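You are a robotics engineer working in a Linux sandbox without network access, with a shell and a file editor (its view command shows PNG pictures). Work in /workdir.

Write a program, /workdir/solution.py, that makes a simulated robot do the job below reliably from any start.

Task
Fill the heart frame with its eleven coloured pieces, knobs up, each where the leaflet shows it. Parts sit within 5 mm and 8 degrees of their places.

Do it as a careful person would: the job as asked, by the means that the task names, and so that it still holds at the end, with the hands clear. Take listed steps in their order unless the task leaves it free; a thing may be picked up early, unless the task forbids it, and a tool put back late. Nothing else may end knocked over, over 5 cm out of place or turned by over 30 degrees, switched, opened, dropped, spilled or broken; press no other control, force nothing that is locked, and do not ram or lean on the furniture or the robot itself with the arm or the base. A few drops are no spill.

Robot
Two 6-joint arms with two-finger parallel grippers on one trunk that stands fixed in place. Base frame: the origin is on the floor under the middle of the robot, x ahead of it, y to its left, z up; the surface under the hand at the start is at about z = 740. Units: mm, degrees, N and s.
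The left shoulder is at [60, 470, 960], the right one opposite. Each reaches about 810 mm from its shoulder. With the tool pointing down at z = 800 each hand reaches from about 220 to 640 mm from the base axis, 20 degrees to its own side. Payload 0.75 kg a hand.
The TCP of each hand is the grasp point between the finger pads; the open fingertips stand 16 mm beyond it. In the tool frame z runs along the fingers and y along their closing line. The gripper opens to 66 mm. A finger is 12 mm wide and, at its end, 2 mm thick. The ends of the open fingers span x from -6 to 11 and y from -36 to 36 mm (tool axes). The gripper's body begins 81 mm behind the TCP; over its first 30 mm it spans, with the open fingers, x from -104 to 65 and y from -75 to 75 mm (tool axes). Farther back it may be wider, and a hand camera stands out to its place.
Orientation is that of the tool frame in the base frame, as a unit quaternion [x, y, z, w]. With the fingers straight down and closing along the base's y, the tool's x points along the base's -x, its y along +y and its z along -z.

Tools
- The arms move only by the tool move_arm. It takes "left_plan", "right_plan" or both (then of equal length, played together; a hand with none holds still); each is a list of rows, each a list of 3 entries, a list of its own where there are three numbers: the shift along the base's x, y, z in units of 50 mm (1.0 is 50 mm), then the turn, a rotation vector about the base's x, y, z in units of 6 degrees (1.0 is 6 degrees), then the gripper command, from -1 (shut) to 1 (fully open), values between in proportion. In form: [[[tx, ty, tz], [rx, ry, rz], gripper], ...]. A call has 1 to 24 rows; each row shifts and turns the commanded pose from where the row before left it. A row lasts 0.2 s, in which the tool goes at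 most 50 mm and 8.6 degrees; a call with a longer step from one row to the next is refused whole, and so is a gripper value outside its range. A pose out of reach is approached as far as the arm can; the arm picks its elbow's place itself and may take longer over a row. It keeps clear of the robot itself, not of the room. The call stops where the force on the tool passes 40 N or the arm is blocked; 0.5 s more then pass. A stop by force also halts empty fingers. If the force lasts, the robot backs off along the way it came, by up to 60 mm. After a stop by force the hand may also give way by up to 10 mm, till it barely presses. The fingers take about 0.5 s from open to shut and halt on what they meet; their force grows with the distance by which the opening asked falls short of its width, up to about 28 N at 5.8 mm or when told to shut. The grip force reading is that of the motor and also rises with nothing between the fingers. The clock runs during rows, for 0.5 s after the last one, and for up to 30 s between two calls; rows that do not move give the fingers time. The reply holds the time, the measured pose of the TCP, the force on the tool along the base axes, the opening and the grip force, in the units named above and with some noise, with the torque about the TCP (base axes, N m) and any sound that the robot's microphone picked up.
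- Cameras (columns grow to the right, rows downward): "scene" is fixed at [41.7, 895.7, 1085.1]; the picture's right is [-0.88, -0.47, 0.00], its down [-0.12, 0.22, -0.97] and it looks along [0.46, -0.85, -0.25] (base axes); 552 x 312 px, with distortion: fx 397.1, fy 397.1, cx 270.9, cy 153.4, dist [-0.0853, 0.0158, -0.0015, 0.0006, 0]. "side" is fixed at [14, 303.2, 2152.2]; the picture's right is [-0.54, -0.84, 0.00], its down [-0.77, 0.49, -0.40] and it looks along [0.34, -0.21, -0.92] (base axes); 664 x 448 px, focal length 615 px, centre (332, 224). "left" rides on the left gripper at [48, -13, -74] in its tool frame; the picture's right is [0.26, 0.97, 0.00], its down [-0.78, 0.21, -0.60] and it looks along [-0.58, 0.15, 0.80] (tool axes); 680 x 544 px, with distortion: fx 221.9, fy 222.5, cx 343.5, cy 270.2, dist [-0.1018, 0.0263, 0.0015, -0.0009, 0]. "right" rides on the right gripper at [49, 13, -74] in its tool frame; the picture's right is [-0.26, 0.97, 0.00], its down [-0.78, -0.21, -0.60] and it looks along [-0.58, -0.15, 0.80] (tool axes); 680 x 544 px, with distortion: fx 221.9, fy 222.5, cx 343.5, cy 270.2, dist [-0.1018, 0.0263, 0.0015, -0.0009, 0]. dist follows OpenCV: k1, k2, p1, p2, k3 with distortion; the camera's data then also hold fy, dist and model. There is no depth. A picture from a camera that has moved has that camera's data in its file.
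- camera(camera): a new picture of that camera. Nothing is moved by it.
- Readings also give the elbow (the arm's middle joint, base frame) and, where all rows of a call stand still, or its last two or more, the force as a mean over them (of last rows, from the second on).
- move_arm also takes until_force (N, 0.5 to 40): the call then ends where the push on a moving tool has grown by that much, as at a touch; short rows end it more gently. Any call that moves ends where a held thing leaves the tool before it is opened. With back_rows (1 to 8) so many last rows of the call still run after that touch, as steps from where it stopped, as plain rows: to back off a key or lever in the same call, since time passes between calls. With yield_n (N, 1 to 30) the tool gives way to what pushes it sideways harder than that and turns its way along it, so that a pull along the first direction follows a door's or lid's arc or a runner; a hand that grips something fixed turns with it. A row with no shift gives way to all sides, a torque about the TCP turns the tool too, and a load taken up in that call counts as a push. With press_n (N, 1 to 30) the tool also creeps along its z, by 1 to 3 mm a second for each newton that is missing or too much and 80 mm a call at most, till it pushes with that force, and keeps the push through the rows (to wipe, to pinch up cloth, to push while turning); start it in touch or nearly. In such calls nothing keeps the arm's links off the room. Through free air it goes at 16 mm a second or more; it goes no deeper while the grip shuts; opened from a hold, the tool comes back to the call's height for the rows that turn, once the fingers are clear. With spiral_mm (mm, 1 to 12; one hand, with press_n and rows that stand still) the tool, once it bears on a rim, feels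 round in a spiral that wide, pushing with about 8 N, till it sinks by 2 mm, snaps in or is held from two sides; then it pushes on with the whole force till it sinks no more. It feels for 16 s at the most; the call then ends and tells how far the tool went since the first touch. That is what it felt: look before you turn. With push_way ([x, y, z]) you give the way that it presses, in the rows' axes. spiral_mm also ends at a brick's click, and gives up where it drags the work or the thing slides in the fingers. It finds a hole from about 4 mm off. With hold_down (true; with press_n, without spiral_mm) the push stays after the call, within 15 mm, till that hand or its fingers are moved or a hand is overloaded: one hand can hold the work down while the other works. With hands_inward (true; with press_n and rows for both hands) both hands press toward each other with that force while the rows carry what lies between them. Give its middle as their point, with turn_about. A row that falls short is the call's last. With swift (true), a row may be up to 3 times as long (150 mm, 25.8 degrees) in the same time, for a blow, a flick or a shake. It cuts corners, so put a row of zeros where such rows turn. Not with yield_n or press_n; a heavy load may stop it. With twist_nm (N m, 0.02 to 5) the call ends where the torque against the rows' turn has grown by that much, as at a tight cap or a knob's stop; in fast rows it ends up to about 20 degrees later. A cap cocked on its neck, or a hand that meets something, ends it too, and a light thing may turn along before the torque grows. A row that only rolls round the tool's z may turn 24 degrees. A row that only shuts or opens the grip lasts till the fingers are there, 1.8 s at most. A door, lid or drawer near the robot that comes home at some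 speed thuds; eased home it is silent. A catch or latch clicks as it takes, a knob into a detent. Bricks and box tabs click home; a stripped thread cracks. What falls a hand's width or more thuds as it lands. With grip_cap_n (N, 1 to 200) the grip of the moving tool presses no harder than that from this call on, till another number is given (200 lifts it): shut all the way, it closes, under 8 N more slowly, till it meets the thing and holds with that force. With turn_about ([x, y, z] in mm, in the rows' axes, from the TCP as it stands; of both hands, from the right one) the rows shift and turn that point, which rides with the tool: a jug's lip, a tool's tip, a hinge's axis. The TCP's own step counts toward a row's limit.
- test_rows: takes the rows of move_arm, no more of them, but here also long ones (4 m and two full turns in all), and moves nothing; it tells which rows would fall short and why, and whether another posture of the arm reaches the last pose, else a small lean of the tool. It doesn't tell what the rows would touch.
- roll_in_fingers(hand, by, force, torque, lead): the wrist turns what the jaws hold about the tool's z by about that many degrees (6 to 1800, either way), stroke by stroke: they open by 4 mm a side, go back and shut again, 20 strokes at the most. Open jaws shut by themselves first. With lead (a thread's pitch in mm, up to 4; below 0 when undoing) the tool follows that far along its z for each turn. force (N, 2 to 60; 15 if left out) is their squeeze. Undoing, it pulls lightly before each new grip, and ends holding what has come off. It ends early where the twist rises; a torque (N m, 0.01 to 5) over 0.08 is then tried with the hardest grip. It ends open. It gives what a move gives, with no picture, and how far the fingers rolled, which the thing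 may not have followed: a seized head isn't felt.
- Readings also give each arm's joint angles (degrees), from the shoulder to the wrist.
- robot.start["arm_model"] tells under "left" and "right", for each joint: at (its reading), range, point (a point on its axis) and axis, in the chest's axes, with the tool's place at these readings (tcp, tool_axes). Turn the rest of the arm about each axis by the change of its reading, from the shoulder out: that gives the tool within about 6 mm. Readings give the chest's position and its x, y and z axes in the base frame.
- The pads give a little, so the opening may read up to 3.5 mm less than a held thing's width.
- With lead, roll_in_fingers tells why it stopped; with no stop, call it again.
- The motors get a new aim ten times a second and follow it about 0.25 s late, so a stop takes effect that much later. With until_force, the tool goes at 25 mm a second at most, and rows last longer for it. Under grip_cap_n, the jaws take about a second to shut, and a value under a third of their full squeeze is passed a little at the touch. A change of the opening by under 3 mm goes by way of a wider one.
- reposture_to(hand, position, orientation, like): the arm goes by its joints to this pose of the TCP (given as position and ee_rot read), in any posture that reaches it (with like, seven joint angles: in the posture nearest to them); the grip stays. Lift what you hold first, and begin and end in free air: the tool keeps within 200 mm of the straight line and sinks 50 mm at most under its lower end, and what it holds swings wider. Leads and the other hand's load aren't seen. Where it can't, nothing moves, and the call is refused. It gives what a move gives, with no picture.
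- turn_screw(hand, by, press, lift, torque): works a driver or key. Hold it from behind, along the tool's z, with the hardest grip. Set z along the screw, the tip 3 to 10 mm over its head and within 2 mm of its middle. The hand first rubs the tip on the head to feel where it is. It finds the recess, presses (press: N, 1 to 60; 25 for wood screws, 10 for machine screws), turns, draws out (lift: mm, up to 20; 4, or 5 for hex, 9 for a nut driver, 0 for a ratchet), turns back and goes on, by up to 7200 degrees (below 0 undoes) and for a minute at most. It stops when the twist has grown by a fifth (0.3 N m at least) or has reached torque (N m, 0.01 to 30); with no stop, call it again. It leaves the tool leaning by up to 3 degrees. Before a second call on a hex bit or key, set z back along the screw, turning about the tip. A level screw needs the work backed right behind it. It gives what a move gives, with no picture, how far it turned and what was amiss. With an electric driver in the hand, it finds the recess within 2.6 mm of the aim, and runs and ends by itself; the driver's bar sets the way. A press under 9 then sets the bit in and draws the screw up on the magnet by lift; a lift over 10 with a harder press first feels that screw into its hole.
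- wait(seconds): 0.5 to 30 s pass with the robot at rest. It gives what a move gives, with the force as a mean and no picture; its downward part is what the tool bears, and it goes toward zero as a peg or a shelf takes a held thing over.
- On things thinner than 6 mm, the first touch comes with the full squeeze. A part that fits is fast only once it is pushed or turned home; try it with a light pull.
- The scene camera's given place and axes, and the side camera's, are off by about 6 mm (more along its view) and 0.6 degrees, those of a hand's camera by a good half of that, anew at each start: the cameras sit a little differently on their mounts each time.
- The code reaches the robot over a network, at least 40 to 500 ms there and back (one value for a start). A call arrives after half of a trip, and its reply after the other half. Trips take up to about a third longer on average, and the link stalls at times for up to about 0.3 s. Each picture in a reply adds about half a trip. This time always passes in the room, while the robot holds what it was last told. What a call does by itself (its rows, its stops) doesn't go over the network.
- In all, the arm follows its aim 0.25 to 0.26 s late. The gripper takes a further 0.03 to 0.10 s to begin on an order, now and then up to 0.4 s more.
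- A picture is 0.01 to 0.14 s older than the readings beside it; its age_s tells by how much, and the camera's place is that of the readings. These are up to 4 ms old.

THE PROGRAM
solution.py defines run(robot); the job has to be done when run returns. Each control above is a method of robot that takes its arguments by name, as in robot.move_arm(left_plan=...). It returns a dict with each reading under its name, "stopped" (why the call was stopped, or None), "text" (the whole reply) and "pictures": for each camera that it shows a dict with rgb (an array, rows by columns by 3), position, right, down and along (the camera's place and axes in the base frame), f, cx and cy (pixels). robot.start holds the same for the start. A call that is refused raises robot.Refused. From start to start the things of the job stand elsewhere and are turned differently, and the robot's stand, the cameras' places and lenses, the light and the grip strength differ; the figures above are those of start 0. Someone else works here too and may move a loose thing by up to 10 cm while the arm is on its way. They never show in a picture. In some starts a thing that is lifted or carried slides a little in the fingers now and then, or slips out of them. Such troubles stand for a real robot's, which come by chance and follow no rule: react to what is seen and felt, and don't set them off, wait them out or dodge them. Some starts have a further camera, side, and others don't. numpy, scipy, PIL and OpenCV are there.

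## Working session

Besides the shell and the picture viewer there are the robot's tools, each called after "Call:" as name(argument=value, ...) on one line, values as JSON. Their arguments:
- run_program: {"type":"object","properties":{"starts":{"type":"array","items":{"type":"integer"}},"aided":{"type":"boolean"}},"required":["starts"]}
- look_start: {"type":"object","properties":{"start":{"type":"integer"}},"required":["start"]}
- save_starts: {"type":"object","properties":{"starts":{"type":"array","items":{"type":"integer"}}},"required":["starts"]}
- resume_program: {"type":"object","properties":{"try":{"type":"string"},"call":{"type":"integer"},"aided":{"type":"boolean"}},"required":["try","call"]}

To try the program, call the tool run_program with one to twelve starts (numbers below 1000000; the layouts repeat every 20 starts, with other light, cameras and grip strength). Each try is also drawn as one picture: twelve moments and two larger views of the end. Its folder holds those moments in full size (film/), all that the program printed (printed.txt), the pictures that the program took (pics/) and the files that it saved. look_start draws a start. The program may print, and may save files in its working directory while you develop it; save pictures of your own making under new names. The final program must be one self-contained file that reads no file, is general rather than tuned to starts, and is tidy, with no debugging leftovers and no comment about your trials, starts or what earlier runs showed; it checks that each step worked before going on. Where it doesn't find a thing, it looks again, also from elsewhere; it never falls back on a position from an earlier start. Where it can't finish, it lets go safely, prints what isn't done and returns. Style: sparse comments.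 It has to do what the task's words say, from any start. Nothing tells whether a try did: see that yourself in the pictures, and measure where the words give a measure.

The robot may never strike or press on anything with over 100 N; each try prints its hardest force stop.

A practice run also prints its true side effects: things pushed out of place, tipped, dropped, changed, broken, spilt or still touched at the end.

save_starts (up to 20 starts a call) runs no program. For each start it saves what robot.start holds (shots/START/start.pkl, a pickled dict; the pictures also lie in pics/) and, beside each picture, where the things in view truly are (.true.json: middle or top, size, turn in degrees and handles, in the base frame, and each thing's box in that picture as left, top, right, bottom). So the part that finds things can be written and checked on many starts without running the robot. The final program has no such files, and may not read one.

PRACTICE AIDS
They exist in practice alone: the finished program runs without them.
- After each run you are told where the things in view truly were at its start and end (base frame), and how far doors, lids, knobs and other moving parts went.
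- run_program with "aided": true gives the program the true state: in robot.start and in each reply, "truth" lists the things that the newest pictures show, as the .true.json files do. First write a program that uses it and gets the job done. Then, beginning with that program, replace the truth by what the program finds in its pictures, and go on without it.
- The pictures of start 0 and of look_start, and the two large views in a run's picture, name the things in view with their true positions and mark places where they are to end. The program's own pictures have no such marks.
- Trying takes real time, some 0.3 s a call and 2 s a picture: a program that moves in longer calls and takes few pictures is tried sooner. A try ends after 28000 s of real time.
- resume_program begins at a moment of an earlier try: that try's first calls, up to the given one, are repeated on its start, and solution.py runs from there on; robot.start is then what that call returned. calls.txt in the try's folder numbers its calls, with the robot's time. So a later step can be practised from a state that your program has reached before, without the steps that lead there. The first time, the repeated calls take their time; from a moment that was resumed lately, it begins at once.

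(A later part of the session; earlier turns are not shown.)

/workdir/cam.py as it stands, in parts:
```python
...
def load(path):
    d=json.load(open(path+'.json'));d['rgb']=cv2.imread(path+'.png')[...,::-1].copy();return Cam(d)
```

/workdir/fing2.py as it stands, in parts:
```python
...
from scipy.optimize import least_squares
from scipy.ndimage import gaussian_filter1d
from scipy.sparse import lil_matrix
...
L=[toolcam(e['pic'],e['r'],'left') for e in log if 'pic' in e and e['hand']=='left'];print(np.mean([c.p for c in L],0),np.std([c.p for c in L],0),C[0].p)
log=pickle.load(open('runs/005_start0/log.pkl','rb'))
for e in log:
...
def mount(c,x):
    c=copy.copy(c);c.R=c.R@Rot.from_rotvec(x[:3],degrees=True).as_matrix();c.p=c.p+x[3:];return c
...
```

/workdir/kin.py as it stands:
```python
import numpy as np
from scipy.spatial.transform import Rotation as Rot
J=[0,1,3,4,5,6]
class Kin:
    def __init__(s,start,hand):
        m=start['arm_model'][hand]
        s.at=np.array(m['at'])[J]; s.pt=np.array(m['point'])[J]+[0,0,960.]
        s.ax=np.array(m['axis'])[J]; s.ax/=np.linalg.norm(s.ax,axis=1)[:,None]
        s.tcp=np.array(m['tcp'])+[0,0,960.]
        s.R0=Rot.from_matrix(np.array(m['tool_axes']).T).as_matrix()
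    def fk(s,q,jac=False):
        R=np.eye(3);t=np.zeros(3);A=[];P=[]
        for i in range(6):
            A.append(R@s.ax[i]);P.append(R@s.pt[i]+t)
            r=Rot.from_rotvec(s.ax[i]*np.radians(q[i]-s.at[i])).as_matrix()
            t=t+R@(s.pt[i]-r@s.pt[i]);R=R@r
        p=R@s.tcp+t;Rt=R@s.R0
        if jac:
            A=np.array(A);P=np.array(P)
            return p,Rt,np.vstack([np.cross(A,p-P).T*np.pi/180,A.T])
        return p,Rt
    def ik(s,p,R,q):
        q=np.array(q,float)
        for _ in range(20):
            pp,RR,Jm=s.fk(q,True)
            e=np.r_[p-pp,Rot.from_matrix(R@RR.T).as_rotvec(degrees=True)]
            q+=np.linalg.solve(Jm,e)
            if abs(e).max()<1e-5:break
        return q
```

View /workdir/tmp/a.png

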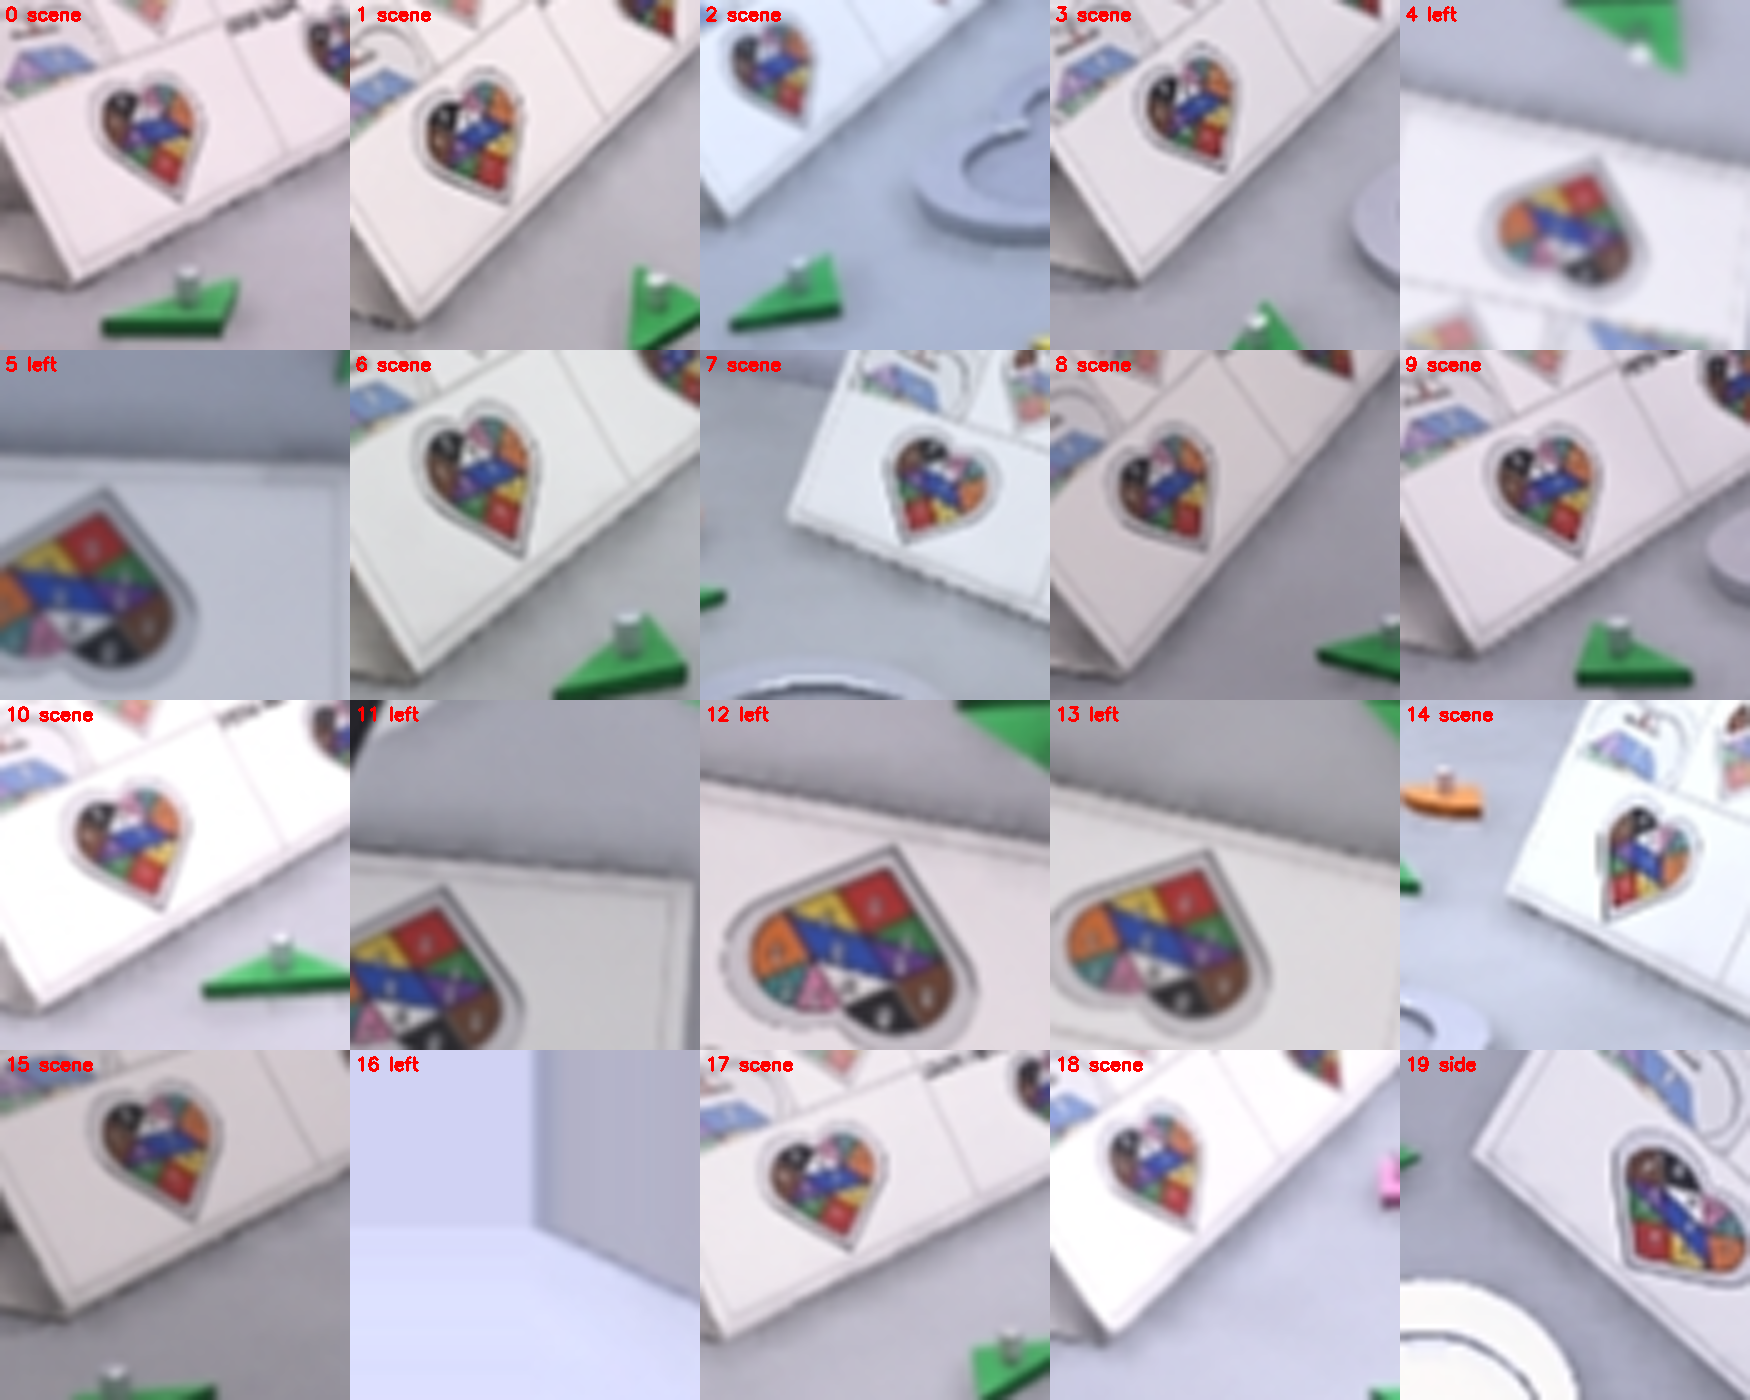

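```bash
cd /workdir; python3 - <<'EOF'
import pickle,json,numpy as np
np.set_printoptions(precision=1,suppress=True,linewidth=200)
for i in range(20):
    s=pickle.load(open(f'shots/{i}/start.pkl','rb'))
    T={}
    for c in ('left','right','scene','side'):
        for t in json.load(open(f'shots/{i}/pics/000_{c}.true.json'))['things']:T[t['name']]=t
    f=T['heart frame'];a=np.radians(f['yaw']);R=np.array([[np.cos(a),-np.sin(a)],[np.sin(a),np.cos(a)]])
    K=np.array([(0,-41),(-41,-14),(41,-14),(-41,14),(20,20),(0,55),(-76,41),(76,41),(-41,76),(55,76),(27,76)])
    P=(K-[0,10.6])@R.T+f['centre'][:2]
    d=np.array([np.linalg.norm(P-[60,y],axis=1) for y in (470,-470)])
    print(i,s['chest position'],f['foot_top_z'],f['centre'][:2],f['yaw'],d.min(0).round(),d.max().round())
print(s['arm_model']['left']);print(s.keys())
EOF
python3 an2.py runs/003_start0 0 | tail -8
```

```text
0 [0.2, 0.0, 960.0] [740.0, 754.0] [413.0, 13.0] -94.0 [545. 531. 550. 550. 587. 608. 546. 554. 595. 593. 614.] 679.0
1 [0.1, -0.1, 960.0] [740.0, 754.0] [405.0, 43.0] -171.0 [505. 550. 508. 573. 548. 586. 615. 543. 603. 533. 552.] 664.0
2 [-0.1, -0.0, 960.0] [740.0, 754.0] [460.0, -38.0] -94.0 [558. 600. 541. 619. 579. 618. 615. 553. 662. 593. 612.] 731.0
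3 [0.0, 0.1, 959.9] [740.0, 754.0] [478.0, -43.0] -95.0 [566. 615. 550. 632. 588. 627. 633. 563. 671. 603. 622.] 747.0
4 [0.1, -0.0, 960.1] [740.0, 754.0] [442.0, 37.0] -92.0 [543. 531. 587. 551. 598. 609. 548. 594. 597. 633. 643.] 715.0
5 [-0.1, 0.2, 960.0] [740.0, 754.0] [412.0, 7.0] -87.0 [554. 534. 546. 550. 584. 608. 540. 558. 590. 598. 617.] 671.0
6 [-0.1, 0.2, 959.8] [740.0, 754.0] [370.0, -33.0] -91.0 [508. 543. 488. 559. 525. 562. 547. 495. 597. 534. 555.] 673.0
7 [-0.2, 0.1, 960.0] [740.0, 754.0] [445.0, 45.0] -92.0 [539. 527. 588. 547. 594. 605. 545. 602. 594. 641. 639.] 723.0
8 [0.1, -0.0, 959.8] [740.0, 754.0] [447.0, 9.0] 96.0 [632. 606. 583. 585. 580. 578. 541. 522. 541. 520. 544.] 662.0
9 [-0.0, 0.1, 960.1] [740.0, 754.0] [457.0, -41.0] -98.0 [557. 601. 537. 620. 574. 611. 621. 544. 656. 583. 604.] 732.0
10 [-0.2, -0.1, 960.1] [740.0, 754.0] [514.0, -98.0] -97.0 [553. 601. 540. 619. 579. 618. 664. 558. 662. 598. 616.] 812.0
11 [-0.0, 0.0, 960.0] [740.0, 754.0] [455.0, -92.0] 7.0 [518. 499. 567. 517. 568. 574. 509. 626. 558. 630. 609.] 733.0
12 [-0.0, -0.0, 960.0] [740.0, 754.0] [411.0, -106.0] -91.0 [472. 521. 459. 539. 498. 537. 583. 477. 581. 517. 535.] 756.0
13 [0.2, -0.1, 960.0] [740.0, 754.0] [439.0, -84.0] -80.0 [500. 547. 497. 568. 537. 578. 611. 528. 618. 568. 582.] 753.0
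14 [0.1, 0.0, 960.0] [740.0, 754.0] [328.0, -86.0] -88.0 [439. 488. 421. 504. 458. 496. 548. 431. 541. 471. 491.] 699.0
15 [0.0, -0.1, 960.1] [740.0, 754.0] [408.0, -85.0] 170.0 [563. 562. 520. 539. 501. 482. 540. 455. 490. 434. 449.] 731.0
16 [-0.0, -0.2, 960.0] [740.0, 754.0] [439.0, -74.0] -89.0 [513. 562. 502. 580. 541. 580. 621. 521. 624. 562. 579.] 745.0
17 [-0.1, 0.0, 959.8] [740.0, 754.0] [404.0, 6.0] -90.0 [548. 530. 540. 547. 577. 605. 539. 548. 589. 587. 608.] 667.0
18 [-0.0, -0.0, 960.0] [740.0, 754.0] [389.0, -86.0] -86.0 [471. 520. 459. 538. 498. 538. 582. 479. 581. 519. 536.] 728.0
19 [-0.0, -0.1, 959.9] [740.0, 754.0] [466.0, -30.0] -92.0 [566. 597. 552. 616. 590. 629. 611. 566. 661. 606. 624.] 729.0
{'at': [61.42, 23.4, 0.0, 54.69, 0.02, 102.9, 61.17], 'range': [[-175.0, 175.0], [-104.0, 70.0], [0.0, 0.0], [2.0, 178.0], [-175.0, 175.0], [-105.0, 126.0], [-175.0, 175.0]], 'point': [[60.0, 470.0, -48.0], [60.0, 470.0, 0.0], [60.0, 470.0, 0.0], [143.1, 317.4, 251.7], [236.7, 145.5, 293.0], [283.5, 59.6, 313.6], [282.6, 61.2, 208.9]], 'axis': [[0.0, 0.0, -1.0], [0.8782, 0.4783, 0.0], [0.0, 0.0, 0.0], [0.8782, 0.4783, 0.0], [-0.468, 0.8593, -0.2064], [0.8782, 0.4782, -0.0004], [0.0086, -0.015, 0.9999]], 'slides': [False, False, False, False, False, False, False], 'tcp': [281.9, 62.6, 113.9], 'tool_axes': [[-1.0, 0.0038, 0.0079], [0.0039, 0.9999, 0.0149], [-0.0078, 0.015, -0.9999]]}
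dict_keys(['stopped', 'text', 't', 'left_position', 'left_ee_rot', 'left_contact_force', 'left_moment', 'left_width', 'left_gripper_force', 'left_joint angles', 'left_elbow', 'right_position', 'right_ee_rot', 'right_contact_force', 'right_moment', 'right_width', 'right_gripper_force', 'right_joint angles', 'right_elbow', 'chest position', 'chest axes', 'pictures', 'arm_model'])
 qm  [-0.39  0.45  0.56  1.51  1.11  0.86  0.04 -0.14 -0.81 -1.2  -1.2  -0.87]
 tau [-0.    0.02 -0.01  0.01  0.03  0.06  0.03  0.03 -0.03  0.02  0.02  0.01]
0 [-0.    0.04] 0.24724193880193 -0.013964829121639656
1 [0.   0.08] 0.4497085535337024 0.15276637963491002
2 [-0.  -0.1] 0.9140687240412858 -0.09491903475658899
3 [-0.01  0.01] 0.08977430408096557 -0.04612681566208281
4 [ 0.   -0.12] 0.6581613242127087 0.05914048844902158
5 [-0. -0.] 0.021195749799309924 -0.13419911618826183
```

```bash
cd /workdir && python3 - <<'EOF'
import pickle,numpy as np
from kin import *
np.set_printoptions(precision=2,suppress=True,linewidth=220)
s=pickle.load(open('shots/0/start.pkl','rb'));KK={h:Kin(s,h) for h in('left','right')}
for run in ('004','005'):
  log=pickle.load(open(f'runs/{run}_start0/log.pkl','rb'))
  for h in ('left','right'):
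    D=[]
    for e in log:
        if 'pic' in e or e['hand']!=h: continue
        K=KK[h];r=e['r'];q=np.array(r[h+'_joint angles'])[J]
        qm=K.ik(np.array(r[h+'_position']),Rot.from_quat(r[h+'_ee_rot']).as_matrix(),q)
        qc=K.ik(e['cp'],e['cR'],q)
        Jm=K.fk(q,True)[2];tau=Jm[:3].T@np.array(r[h+'_contact_force'])*180/np.pi/1000+Jm[3:].T@np.array(r[h+'_moment'])
        D.append(np.r_[qc-qm,tau,q-qm])
    D=np.array(D)
    if len(D)<10: continue
    print(run,h,len(D),'q-qm',D[:,12:].mean(0),D[:,12:].std(0))
    for j in range(6):
        c=np.polyfit(D[:,j],D[:,6+j],1);print(j,c,'res',np.std(D[:,6+j]-np.polyval(c,D[:,j])).round(2),'corr',np.corrcoef(D[:,j],D[:,6+j])[0,1].round(2),'lag',np.percentile(D[:,j],[2,15,50,85,98]))
EOF
```

```text
004 left 181 q-qm [ 0.01 -0.01  0.02 -0.   -0.01 -0.  ] [0.03 0.05 0.09 0.05 0.09 0.05]
0 [-0.6   0.14] res 0.26 corr -0.18 lag [0.02 0.12 0.19 0.25 0.39]
1 [-0.68  0.16] res 0.43 corr -0.73 lag [-1.33 -0.98  0.25  0.74  1.13]
2 [-0.22 -0.15] res 0.71 corr -0.11 lag [-2.02 -1.35 -0.94 -0.7  -0.5 ]
3 [0.05 0.03] res 0.1 corr 0.06 lag [-0.76 -0.58 -0.41 -0.37 -0.19]
4 [-0.73  0.38] res 0.41 corr -0.47 lag [-0.1   0.17  0.49  0.77  1.17]
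5 [0. 0.] res 0.02 corr 0.02 lag [-0.01  0.08  0.21  0.38  0.48]
005 left 42 q-qm [ 0.02 -0.01  0.01  0.    0.01  0.02] [0.03 0.06 0.11 0.05 0.1  0.07]
0 [-1.07 -0.07] res 0.28 corr -0.91 lag [-0.27 -0.07  0.08  0.9   1.73]
1 [ 1.06 -2.43] res 1.99 corr 0.31 lag [-0.48  0.19  0.61  1.36  1.63]
2 [-1.78 -3.36] res 1.74 corr -0.6 lag [-2.54 -2.04 -0.85 -0.43 -0.19]
3 [-0.28 -0.05] res 0.19 corr -0.61 lag [-0.65 -0.48  0.41  0.82  1.02]
4 [-0.6   0.04] res 1.1 corr -0.23 lag [-0.2   0.2   0.78  1.08  1.28]
5 [0. 0.] res 0.02 corr 0.03 lag [-0.69 -0.51 -0.38  0.1   0.3 ]
```

```bash
mkdir -p /workdir/src && cd /workdir && cat > src/a_geometry.py <<'EOF'
"""Fills the heart frame with its eleven pieces, guided by the two hand cameras."""
import cv2
import numpy as np
from numpy.linalg import inv, norm
from scipy.ndimage import gaussian_filter1d
from scipy.spatial import ConvexHull
from scipy.spatial.transform import Rotation

DEG = np.pi / 180
HANDS = ("left", "right")
TABLE = 740.0

POCKET, OUTER, FLOOR, RIM = 58.0, 72.05, 6.0, 14.0
PLATE, KNOB_TOP, KNOB_RADIUS, INSET = 10.0, 28.0, 6.0, 0.5
SHEET_WIDTH, SHEET_DEPTH, SHEET_HEIGHT, STAND_DEPTH = 420.0, 134.0, 265.0, 193.0

# Camera mounts in the tool frame: position and rotation vector in degrees.
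MOUNTS = {
    "left": ((48.5, -13.0, -74.0), (-31.16, -23.94, 72.41)),
    "right": ((48.5, 13.0, -74.0), (-25.66, -33.35, 100.83)),
}
# One finger in the tool frame, y measured from its pad.
FINGER_EDGES = (
    ((7.77, 2.16, 15.96), (18.33, 24.34, -36.0), (0, 1, 0.4), 16),
    ((9.48, -0.08, 15.99), (-1.74, -0.22, 15.68), (0, -0.5, 1), 3),
    ((-1.73, -0.2, 15.65), (-26.18, 6.54, -52.0), (-0.5, -1, 0), 16),
)
FINGER_PARTS = (
    [(9.5, 0, 16), (-1.8, 0, 16), (8, 2.2, 16), (-1.8, 2.2, 16), (20.5, 5.5, -42), (19.5, 26, -40),
     (-26, 6.5, -52), (-26, 28, -52)],
    [(x, y, z) for x, z in ((20, -40), (27, -45), (29.5, -53), (27, -60), (20, -65), (-26, -52), (-20, -65))
     for y in (6, 27)],
    [(x, y, z) for x in (-20, 21) for y in (7, 28) for z in (-60, -85)],
)
TOP, FOOT, KNOB = range(3)


def pose(position=(0, 0, 0), turn=(0, 0, 0)):
    position, turn = np.broadcast_arrays(np.asarray(position, float), np.asarray(turn, float))
    result = np.zeros(position.shape[:-1] + (4, 4))
    result[..., :3, :3] = Rotation.from_rotvec(turn.reshape(-1, 3).copy()).as_matrix().reshape(turn.shape + (3,))
    result[..., :3, 3] = position
    result[..., 3, 3] = 1
    return result


def about(axis, angle):
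    return pose(turn=np.multiply.outer(angle, np.eye(3)["xyz".index(axis)]))


def flat(x, y, z, yaw=0.0):
    return pose(np.stack(np.broadcast_arrays(x, y, z), -1)) @ about("z", yaw)


def moved(start, step):
    return start @ pose(step[..., :3], step[..., 3:])


def twist(transform):
    return np.r_[transform[:3, 3], Rotation.from_matrix(transform[:3, :3]).as_rotvec()]


def adjoint(transform):
    turn = transform[:3, :3]
    return np.block([[turn, np.cross(transform[:3, 3], turn.T).T], [np.zeros((3, 3)), turn]])


def place(transform, points):
    return points @ np.swapaxes(transform[..., :3, :3], -1, -2) + transform[..., None, :3, 3]


def heading(transform):
    return np.arctan2(-transform[..., 0, 1], transform[..., 1, 1])


def tilt(transform):
    return np.arccos(np.clip(transform[2, 2], -1, 1))


def wrap(angle):
    return (angle + np.pi) % (2 * np.pi) - np.pi


def ramp(value, low, high):
    return np.clip((value - low) / (high - low), 0, 1)


def spread(shift, height, lean, yaw):
    return np.diag(np.square([shift, shift, height, lean * DEG, lean * DEG, yaw * DEG]))


def lifted(points, height):
    return np.c_[points, np.full(len(points), float(height))]


def arc(centre, radius, first, last, step=11.25):
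    angles = np.linspace(first, last, round(abs(last - first) / step) + 1) * DEG
    return [tuple(p) for p in centre + radius * np.c_[np.cos(angles), np.sin(angles)]]


def heart(radius):
    u = radius / np.sqrt(2)
    return np.array([(0, -2 * u)] + arc((u, u), radius, -45, 135) + arc((-u, u), radius, 45, 225)[1:])


def heart_distance(points, radius):
    u = radius / np.sqrt(2)
    x, y = np.abs(points[..., 0]), points[..., 1]
    return np.minimum((x + np.abs(y)) / np.sqrt(2), np.hypot(x - u, y - u)) - radius


def outward(polygon):
    along = np.roll(polygon, -1, 0) - polygon
    return np.c_[along[:, 1], -along[:, 0]] / norm(along, axis=1)[:, None]


def shrunk(polygon, by):
    after = outward(polygon)
    before = np.roll(after, 1, 0)
    return polygon - by * (after + before) / (1 + (after * before).sum(1))[:, None]


def centroid(polygon):
    following = np.roll(polygon, -1, 0)
    areas = polygon[:, 0] * following[:, 1] - polygon[:, 1] * following[:, 0]
    return areas @ (polygon + following) / (3 * areas.sum())


def hull(points):
    return np.unique(ConvexHull(points).equations.round(5), axis=0)


def prism(polygon, low, high):
    return hull(np.vstack([lifted(polygon, low), lifted(polygon, high)]))


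def outside(planes, points):
    return (points @ planes[:, :-1].T + planes[:, -1]).max(-1)


def crossed(planes, eye, points):
    """Whether the lines from the eye to the points pass through a convex solid."""
    start = planes[:, :3] @ eye + planes[:, 3]
    slope = (points - eye) @ planes[:, :3].T
    share = -start / np.where(np.abs(slope) < 1e-9, 1e-9, slope)
    enter = np.where(slope < -1e-9, share, 0).max(1).clip(0)
    leave = np.where(slope >= -1e-9, share, 1).min(1).clip(None, 1)
    return enter < leave


def edge_marks(polygon, height, kind, spacing, facing=1):
    """Samples along an outline: point, direction, outward normal, kind, length."""
    rows = []
    for a, b, normal in zip(polygon, np.roll(polygon, -1, 0), facing * outward(polygon)):
        length = norm(b - a)
        margin = 2.0 if length > 20 else 0.0
        count = max(1, round((length - 2 * margin) / spacing))
        step = (length - 2 * margin) / count
        way = (b - a) / length
        rows += [[*(a + way * (margin + step * (i + 0.5))), height, *way, 0, *normal, 0, kind, step]
                 for i in range(count)]
    return np.array(rows)


def line_marks(a, b, normal, count):
    a, b = np.array(a, float), np.array(b, float)
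    length = norm(b - a)
    return np.array([[*(a + (b - a) * t), *((b - a) / length), *normal, TOP, length / count]
                     for t in np.linspace(0.08, 0.88, count)])


def hue_saturation(rgb):
    a = rgb[..., 0] - (rgb[..., 1] + rgb[..., 2]) / 2
    b = (rgb[..., 1] - rgb[..., 2]) * 0.866
    return np.arctan2(b, a), np.hypot(a, b) / (rgb.max(-1) + 0.05)


def greyness(rgb):
    return ramp(hue_saturation(rgb)[1], 0.3, 0.15)


class Piece:
    """A tile with its knob; the origin is under the knob, the axes are the frame's when in place."""
    evidence = 12

    def __init__(self, tile, colour, snug):
        tile = np.array(tile, float)
        self.slot = centroid(tile)
        self.outline = shrunk(tile, INSET) - self.slot
        self.radius = norm(self.outline, axis=1).max()
        normals = outward(self.outline)
        self.sides = np.c_[normals, -(normals * self.outline).sum(1)]
        self.hue, self.saturation, self.value = colour
        self.snug = np.array(snug, float)
        cap = np.array(arc((0, 0), KNOB_RADIUS, 0, 330, 30))
        self.marks = np.vstack([edge_marks(self.outline, PLATE, TOP, 4), edge_marks(self.outline, 0.5, FOOT, 4),
                                edge_marks(shrunk(cap, 0.4), KNOB_TOP, KNOB, 4)])
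        self.plate = prism(self.outline, 0.3, PLATE - 0.3)
        self.knob = prism(cap * 1.15, PLATE, KNOB_TOP + 0.5)
        self.wall, self.face = PLATE, PLATE

    def tinted(self, rgb):
        hue, saturation = hue_saturation(rgb)
        return (ramp(np.abs(wrap(hue - self.hue * DEG)), 30 * DEG, 15 * DEG)
                * ramp(saturation, 0.2 * self.saturation, 0.5 * self.saturation))

    def likeness(self, rgb):
        value = rgb.max(-1)
        if self.hue is not None:
            return self.tinted(rgb) * ramp(np.abs(np.log((value + 0.01) / self.value)), 0.5, 0.25)
        if self.value < 1:
            return greyness(rgb) * ramp(value, 0.9, 0.55)
        return greyness(rgb) * ramp(rgb.mean(-1), 1.0, 1.25)

    def gate(self, inner, outer, rise, crease, kind):
        if self.hue is not None:
            trust = self.tinted(inner) * np.where(crease, rise < 0, 1 - 0.7 * self.tinted(outer))
        elif self.value < 1:
            trust = greyness(inner) * np.where(crease, (rise < 0) * ramp(outer.max(-1), 0.8, 0.5), rise > 0)
        else:
            trust = greyness(inner) * np.where(kind == TOP, rise < 0, rise > 0)
        return np.where(kind == KNOB, greyness(inner), trust)


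class Frame:
    """The origin is under the middle of the heart's square, y points to the lobes."""
    evidence = 30
    outline = heart(OUTER)
    radius = norm(outline, axis=1).max()
    wall, face = RIM - FLOOR, RIM
    marks = np.vstack([edge_marks(outline, RIM, TOP, 7), edge_marks(heart(POCKET), FLOOR, FOOT, 9, facing=-1)])

    @staticmethod
    def gate(inner, outer, rise, crease, kind):
        return greyness(inner) * greyness(outer)


class Leaflet:
    """The origin is the middle of the sheet's foot, x points to its back."""
    evidence = 8
    wall = 0.0
    corners = np.array([(0, -0.5, 0), (0, 0.5, 0), (1, 0.5, 1), (1, -0.5, 1)]) * (
        SHEET_DEPTH, SHEET_WIDTH, SHEET_HEIGHT)
    marks = np.vstack([line_marks(corners[0], corners[1], (-0.45, 0, -0.9), 30),
                       line_marks(corners[1], corners[2], (0, 1, 0), 20),
                       line_marks(corners[0], corners[3], (0, -1, 0), 20)])
    solid = hull(np.vstack([corners, corners[:2] + (STAND_DEPTH, 0, 0)]))

    @staticmethod
    def gate(inner, outer, rise, crease, kind):
        return greyness(inner) * (rise < 0)


class Fingers:
    evidence = 30
    wall = 0.0
    parts = [hull(np.array(part, float)) for part in FINGER_PARTS]

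    def __init__(self, opening):
        one = np.vstack([line_marks(*edge) for edge in FINGER_EDGES])
        one[:, 1] += opening / 2
        self.marks = np.vstack([one, one * (1, -1, 1, 1, -1, 1, 1, -1, 1, 1, 1)])
        half = [planes @ pose((0, -opening / 2, 0)) for planes in self.parts]
        self.solids = half + [planes * (1, -1, 1, 1) for planes in half]

    @staticmethod
    def gate(inner, outer, rise, crease, kind):
        return ramp(inner.max(-1), 0.5, 0.35) * (rise > 0)


def leaflet_pieces():
    """The pieces in the leaflet's order: tile, colour (hue, saturation, value against the table), way to nudge."""
    r, u = POCKET, POCKET / np.sqrt(2)
    left, right = (-u, u), (u, u)
    return {
        "red square": Piece([(0, -2 * u), (u, -u), (0, 0), (-u, -u)], (0, 0.7, 1.15), (0, -1)),
        "green triangle": Piece([(-2 * u, 0), (-u, -u), (0, 0)], (133, 0.5, 0.85), (0, -1)),
        "yellow triangle": Piece([(0, 0), (u, -u), (2 * u, 0)], (51, 0.55, 1.3), (0, -1)),
        "purple triangle": Piece([(-2 * u, 0), (0, 0), left], (-91, 0.4, 0.95), (-0.3, -1)),
        "blue rhomboid": Piece([(0, 0), (2 * u, 0), right, left], (-136, 0.58, 1.1), (-0.3, -1)),
        "white triangle": Piece([left, right, (0, 2 * u)], (None, 0, 1.4), (0, -1)),
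        "brown quadrant": Piece([left] + arc(left, r, 135, 225), (21, 0.35, 0.8), (-0.4, -0.9)),
        "orange quadrant": Piece([right] + arc(right, r, -45, 45), (26, 0.65, 1.35), (0.4, -0.9)),
        "black quadrant": Piece([left] + arc(left, r, 45, 135), (None, 0, 0.4), (0, 0)),
        "teal wedge": Piece([right] + arc(right, r, 45, 90), (178, 0.44, 0.84), (1, 0)),
        "pink wedge": Piece([right] + arc(right, r, 90, 135), (-25, 0.32, 1.3), (0, 0)),
    }


PIECES = leaflet_pieces()
SHAPES = {"frame": Frame, "leaflet": Leaflet, **PIECES}


class Kinematics:
    """Waist, shoulder, elbow and a spherical wrist; angles in radians, poses may be stacked."""

    def __init__(self, start, hand):
        model = start["arm_model"][hand]
        points = np.array(model["point"], float)
        self.shoulder = points[1] + start["chest position"]
        self.upper, self.fore = norm(points[3] - points[1]), norm(points[5] - points[3])
        self.hand = norm(model["tcp"] - points[5])

    def wrist(self, tool):
        return tool[..., :3, 3] - self.hand * tool[..., :3, 2] - self.shoulder

    def joints(self, tool):
        wrist = self.wrist(tool)
        length = norm(wrist, axis=-1).clip(50, self.upper + self.fore - 0.01)
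        waist = np.arctan2(wrist[..., 1], wrist[..., 0])
        shoulder = (np.arctan2(norm(wrist[..., :2], axis=-1), wrist[..., 2])
                    - np.arccos((self.upper ** 2 + length ** 2 - self.fore ** 2) / (2 * self.upper * length)))
        elbow = np.arccos((length ** 2 - self.upper ** 2 - self.fore ** 2) / (2 * self.upper * self.fore))
        rest = about("y", -shoulder - elbow) @ about("z", -waist) @ tool
        return np.stack([waist, shoulder, elbow, np.arctan2(rest[..., 1, 2], rest[..., 0, 2]),
                         np.arccos(rest[..., 2, 2].clip(-1, 1)), np.arctan2(rest[..., 2, 1], -rest[..., 2, 0])], -1)

    def chain(self, joints):
        link, links = pose(self.shoulder), []
        for axis, angle, length in zip("zyyzyz", joints, (0, self.upper, self.fore, 0, 0, self.hand)):
            links.append(link)
            link = link @ about(axis, angle) @ pose((0, 0, length))
        return links, link

    def tool(self, joints):
        return self.chain(joints)[1]

    def jacobian(self, joints):
        """The tool's twist in its own axes for each joint."""
        links, tool = self.chain(joints)
        back = inv(tool)
        return np.array([adjoint(back @ link)[:, 3 + "xyz".index(axis)] for axis, link in zip("zyyzyz", links)]).T
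EOF
cat > src/b_vision.py <<'EOF'


class View:
    """A hand camera's picture, balanced so that the table is about (1, 1, 1)."""

    def __init__(self, hand, picture, reading, opening):
        self.hand, self.reading, self.fingers = hand, reading, Fingers(opening)
        self.focal = np.array([picture["f"], picture.get("fy", picture["f"])])
        self.centre = np.array([picture["cx"], picture["cy"]])
        self.distortion = np.array(picture.get("dist", [0] * 5), float)
        rgb = np.asarray(picture["rgb"], np.float32)
        self.size = np.array(rgb.shape[1::-1])
        upper = rgb[:self.size[1] // 2:4, ::4].reshape(-1, 3)
        self.rgb = rgb / np.median(upper[upper.max(1) >= 0.5 * np.percentile(upper.max(1), 80)], 0).clip(20)
        self.free = np.ones(rgb.shape[:2], np.float32)

    def mask_fingers(self, mount):
        columns, rows = self.size // 4
        pixels = np.stack(np.meshgrid(np.arange(columns), np.arange(rows)), -1).reshape(-1, 1, 2) * 4 + 1.5
        matrix = np.array([[self.focal[0], 0, self.centre[0]], [0, self.focal[1], self.centre[1]], [0, 0, 1]])
        rays = place(mount, 300 * lifted(cv2.undistortPoints(pixels, matrix, self.distortion)[:, 0], 1))
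        hidden = np.any([crossed(planes, mount[:3, 3], rays) for planes in self.fingers.solids], 0)
        hidden = cv2.resize(hidden.reshape(rows, columns).astype(np.float32), tuple(self.size))
        self.free = (cv2.dilate(hidden, np.ones((5, 5))) < 0.5).astype(np.float32)

    def project(self, points):
        x, y = np.moveaxis(points[..., :2] / points[..., 2:].clip(1), -1, 0).clip(-4, 4)
        k1, k2, p1, p2, k3 = self.distortion
        r2 = x * x + y * y
        gain = 1 + r2 * (k1 + r2 * (k2 + r2 * k3))
        return self.centre + self.focal * np.stack([x * gain + 2 * p1 * x * y + p2 * (r2 + 2 * x * x),
                                                    y * gain + 2 * p2 * x * y + p1 * (r2 + 2 * y * y)], -1)

    def colours(self, pixels):
        return cv2.remap(self.rgb, pixels.astype(np.float32), None, cv2.INTER_LINEAR, borderMode=cv2.BORDER_REPLICATE)

    def clear(self, pixels):
        return cv2.remap(self.free, pixels.astype(np.float32), None, cv2.INTER_NEAREST)


class Trace:
    """Edges found across a shape's expected outline, and how a twist of the shape would shift that outline."""

    def __init__(self, view, shape, relative, hidden, prior):
        marks = shape.marks
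        points, along, normal, kind, length = marks[:, :3], marks[:, 3:6], marks[:, 6:9], marks[:, 9], marks[:, 10]
        seen = place(relative, points)
        pixels = view.project(seen)

        def flow(step):
            return (view.project(seen + 0.05 * step @ relative[:3, :3].T) - pixels) / 0.05

        way = flow(along)
        scale = norm(way, axis=1) + 1e-9
        across = np.c_[way[:, 1], -way[:, 0]] / scale[:, None]
        slope = np.stack([(flow(axis) * across).sum(1) for axis in np.eye(3)], 1)
        sign = np.sign((slope * normal).sum(1))[:, None]
        across, slope = across * sign, slope * sign
        wall = -slope[:, 2] * shape.wall
        usable = np.where(kind == FOOT, wall > 1.5, (kind == KNOB) | (wall < 1.5) | (wall > 3))
        usable &= (seen[:, 2] > 15) & (view.clear(pixels[None])[0] > 0) & ~hidden(points, kind)
        usable &= ((pixels > 4) & (pixels < view.size - 5)).all(1)
        self.count = int(usable.sum())
        if self.count < 6:
            return
        self.pixels, self.across, self.kind = pixels[usable], across[usable], kind[usable]
        self.slope = np.c_[slope, np.cross(points, slope)][usable]
        weight = (np.minimum(length * scale, 12) / 12 * np.where(kind == KNOB, 0.4, 1))[usable]
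        self.extent = (length * scale)[usable & (kind == TOP)].sum()
        self.share = length[usable & (kind == TOP)].sum() / length[kind == TOP].sum()
        self.weight = weight * min(1, shape.evidence / weight.sum())
        self.doubt = np.sqrt(np.einsum("ni,ij,nj->n", self.slope, prior, self.slope))
        reach = int(np.clip(3 * self.doubt.max(), 3, 30)) + 3
        offsets = np.arange(-reach, reach + 0.25, 0.5)
        lines = self.pixels[:, None] + offsets[:, None] * self.across[:, None]
        side = self.across[:, None, ::-1] * (1, -1)
        profile = sum(view.colours(lines + k * side) for k in (-1, 0, 1)) / 3
        change = 2 * gaussian_filter1d(profile, 1.4, axis=1, order=1, mode="nearest")
        size = norm(change, axis=2) / np.sqrt(3)
        before, after = np.roll(size, 1, 1), np.roll(size, -1, 1)
        crease = ((kind == TOP) & (wall > 3))[usable, None]
        trust = shape.gate(np.roll(profile, 4, 1), np.roll(profile, -4, 1), change.sum(2), crease, self.kind[:, None])
        strength = trust * size ** 2 / (size ** 2 + 0.015 ** 2) * (size > before) * (size >= after) * view.clear(lines)
        strength *= 0.7 + 0.3 * size / (size + 0.06)
        strength[:, :4] = strength[:, -4:] = 0
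        peaks = offsets + 0.25 * (before - after) / np.minimum(before - 2 * size + after, -1e-9)
        best = np.argsort(-strength, 1)[:, :5]
        self.peaks, self.strength = np.take_along_axis(peaks, best, 1), np.take_along_axis(strength, best, 1)

    def match(self, steps, width):
        """For each twist and sample: how well it meets an edge, and where that edge is."""
        miss = self.peaks - (steps @ self.slope.T)[..., None]
        fits = self.strength * np.exp(-0.5 * (miss / width) ** 2)
        best = fits.argmax(2)
        samples = np.arange(self.count)
        return fits.max(2), self.peaks[samples, best]

    def settle(self, steps, origin, stiffness, widths):
        for width in widths:
            fits, peaks = self.match(steps, width)
            weights = fits * self.weight / max(0.5, width / 2) ** 2
            information = np.einsum("kn,ni,nj->kij", weights, self.slope, self.slope)
            pull = (weights * peaks) @ self.slope + stiffness @ origin
            steps = np.linalg.solve(information + stiffness, pull[..., None])[..., 0]
        return steps, information


class Fit:
    """The twist that best lays a shape's outline on a picture's edges, given its prior covariance."""

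    def __init__(self, view, shape, relative, prior, hidden):
        self.quality = self.extent = self.share = 0.0
        self.prior, stiffness = prior, inv(prior)
        trace = Trace(view, shape, relative, lambda p, k: hidden(np.eye(4), p, k), prior)
        if trace.count < 6:
            return
        width = max(1.2, np.median(trace.doubt) / 2.5)
        draws = np.random.default_rng(0).normal(0, 1.25, (1200 if width > 1.2 else 150, 6))
        steps = np.vstack([np.zeros(6), draws @ np.linalg.cholesky(prior).T])

        def merit(steps, width):
            return 4 * trace.match(steps, width)[0] @ trace.weight - 0.5 * ((steps @ stiffness) * steps).sum(1)

        steps = steps[np.r_[0, np.argsort(-merit(steps, width))[:24]]]
        steps = trace.settle(steps, np.zeros(6), stiffness, np.geomspace(width, 1, 7))[0]
        self.step = steps[merit(steps, 1).argmax()]
        for widths in ((2, 1.5, 1.2, 1), (1, 1, 0.8)):
            shift = moved(np.eye(4), self.step)
            trace = Trace(view, shape, relative @ shift, lambda p, k: hidden(shift, p, k), np.zeros((6, 6)))
            if trace.count < 6:
                return
            steps, information = trace.settle(np.zeros((1, 6)), -self.step, stiffness, widths)
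            self.step = twist(moved(shift, steps[0]))
        self.trace, self.information = trace, information[0]
        self.quality = np.average(trace.match(steps, 1)[0][0], weights=trace.weight * np.where(trace.kind == TOP, 1, 0.4))
        self.extent, self.share = trace.extent, trace.share
        self.surprise = np.sqrt(self.step @ stiffness @ self.step)


class Plan:
    """A picture redrawn as seen from above, for one height; rows run along x, columns along y."""
    cell = 2.0

    def __init__(self, world, view, height, centre, half):
        self.x, self.y = (np.arange(c - h, c + h, self.cell) for c, h in zip(centre, half))
        self.points = np.stack(np.broadcast_arrays(self.x[:, None], self.y, height), -1)
        camera = world.camera(view)
        seen = place(inv(camera), self.points)
        pixels = view.project(seen)
        away = self.points - camera[:3, 3]
        self.valid = view.clear(pixels) * (seen[..., 2] > 15) * (norm(away, axis=2) < -2.6 * away[..., 2])
        self.rgb = view.colours(pixels)

    def even_out(self):
        """Divides by the table's own brightness nearby."""
        grey = np.where(self.valid > 0, self.rgb.mean(2), 1)
        coarse = cv2.medianBlur((grey[::4, ::4] * 128).clip(40, 255).astype(np.uint8), 17)
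        self.rgb = self.rgb / cv2.resize(coarse / np.float32(128), grey.shape[::-1])[..., None].clip(0.7, 1.4)

    def edges(self):
        """Edge strength as a complex number with twice the edge's angle."""
        grey = cv2.GaussianBlur(self.rgb.mean(2), (0, 0), 0.8)
        slope = (cv2.Sobel(grey, -1, 0, 1) + 1j * cv2.Sobel(grey, -1, 1, 0)) / 8
        return slope ** 2 / (np.abs(slope) ** 2 + 0.012 ** 2) * cv2.erode(self.valid, np.ones((5, 5), np.uint8))

    def stamp(self, outline, yaw, half):
        image = np.zeros((2 * half + 1, 2 * half + 1), np.uint8)
        corners = place(about("z", yaw), lifted(outline, 0))[:, 1::-1] / self.cell + half
        cv2.fillPoly(image, [np.round(corners * 16).astype(np.int32)], 255, cv2.LINE_AA, 4)
        return image / np.float32(255)


def correlate(image, kernel):
    return cv2.filter2D(np.float32(image), -1, np.float32(kernel), borderType=cv2.BORDER_CONSTANT)


def summit(score):
    return np.unravel_index(score.argmax(), score.shape)


def piece_guesses(plan, piece, allowed):
    """Likely places of a piece: blobs of its colour, then the turns at which its outline covers them."""
    like = np.float32(piece.likeness(plan.rgb) * plan.valid * allowed)
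    blobs = cv2.GaussianBlur(like, (0, 0), 4) - cv2.GaussianBlur(like, (0, 0), 14)
    half, slack = int(piece.radius / plan.cell) + 6, 10
    padded = np.pad(like, half + slack)
    yaws = np.arange(0, 360, 10) * DEG
    stamps = [plan.stamp(piece.outline, yaw, half) for yaw in yaws]
    guesses = []
    for _ in range(3):
        row, column = summit(blobs)
        if blobs[row, column] < (0.04 if piece.hue is None else 0.15):
            break
        blobs[max(0, row - 20):row + 20, max(0, column - 20):column + 20] = 0
        patch = padded[row:row + 2 * (half + slack) + 1, column:column + 2 * (half + slack) + 1]
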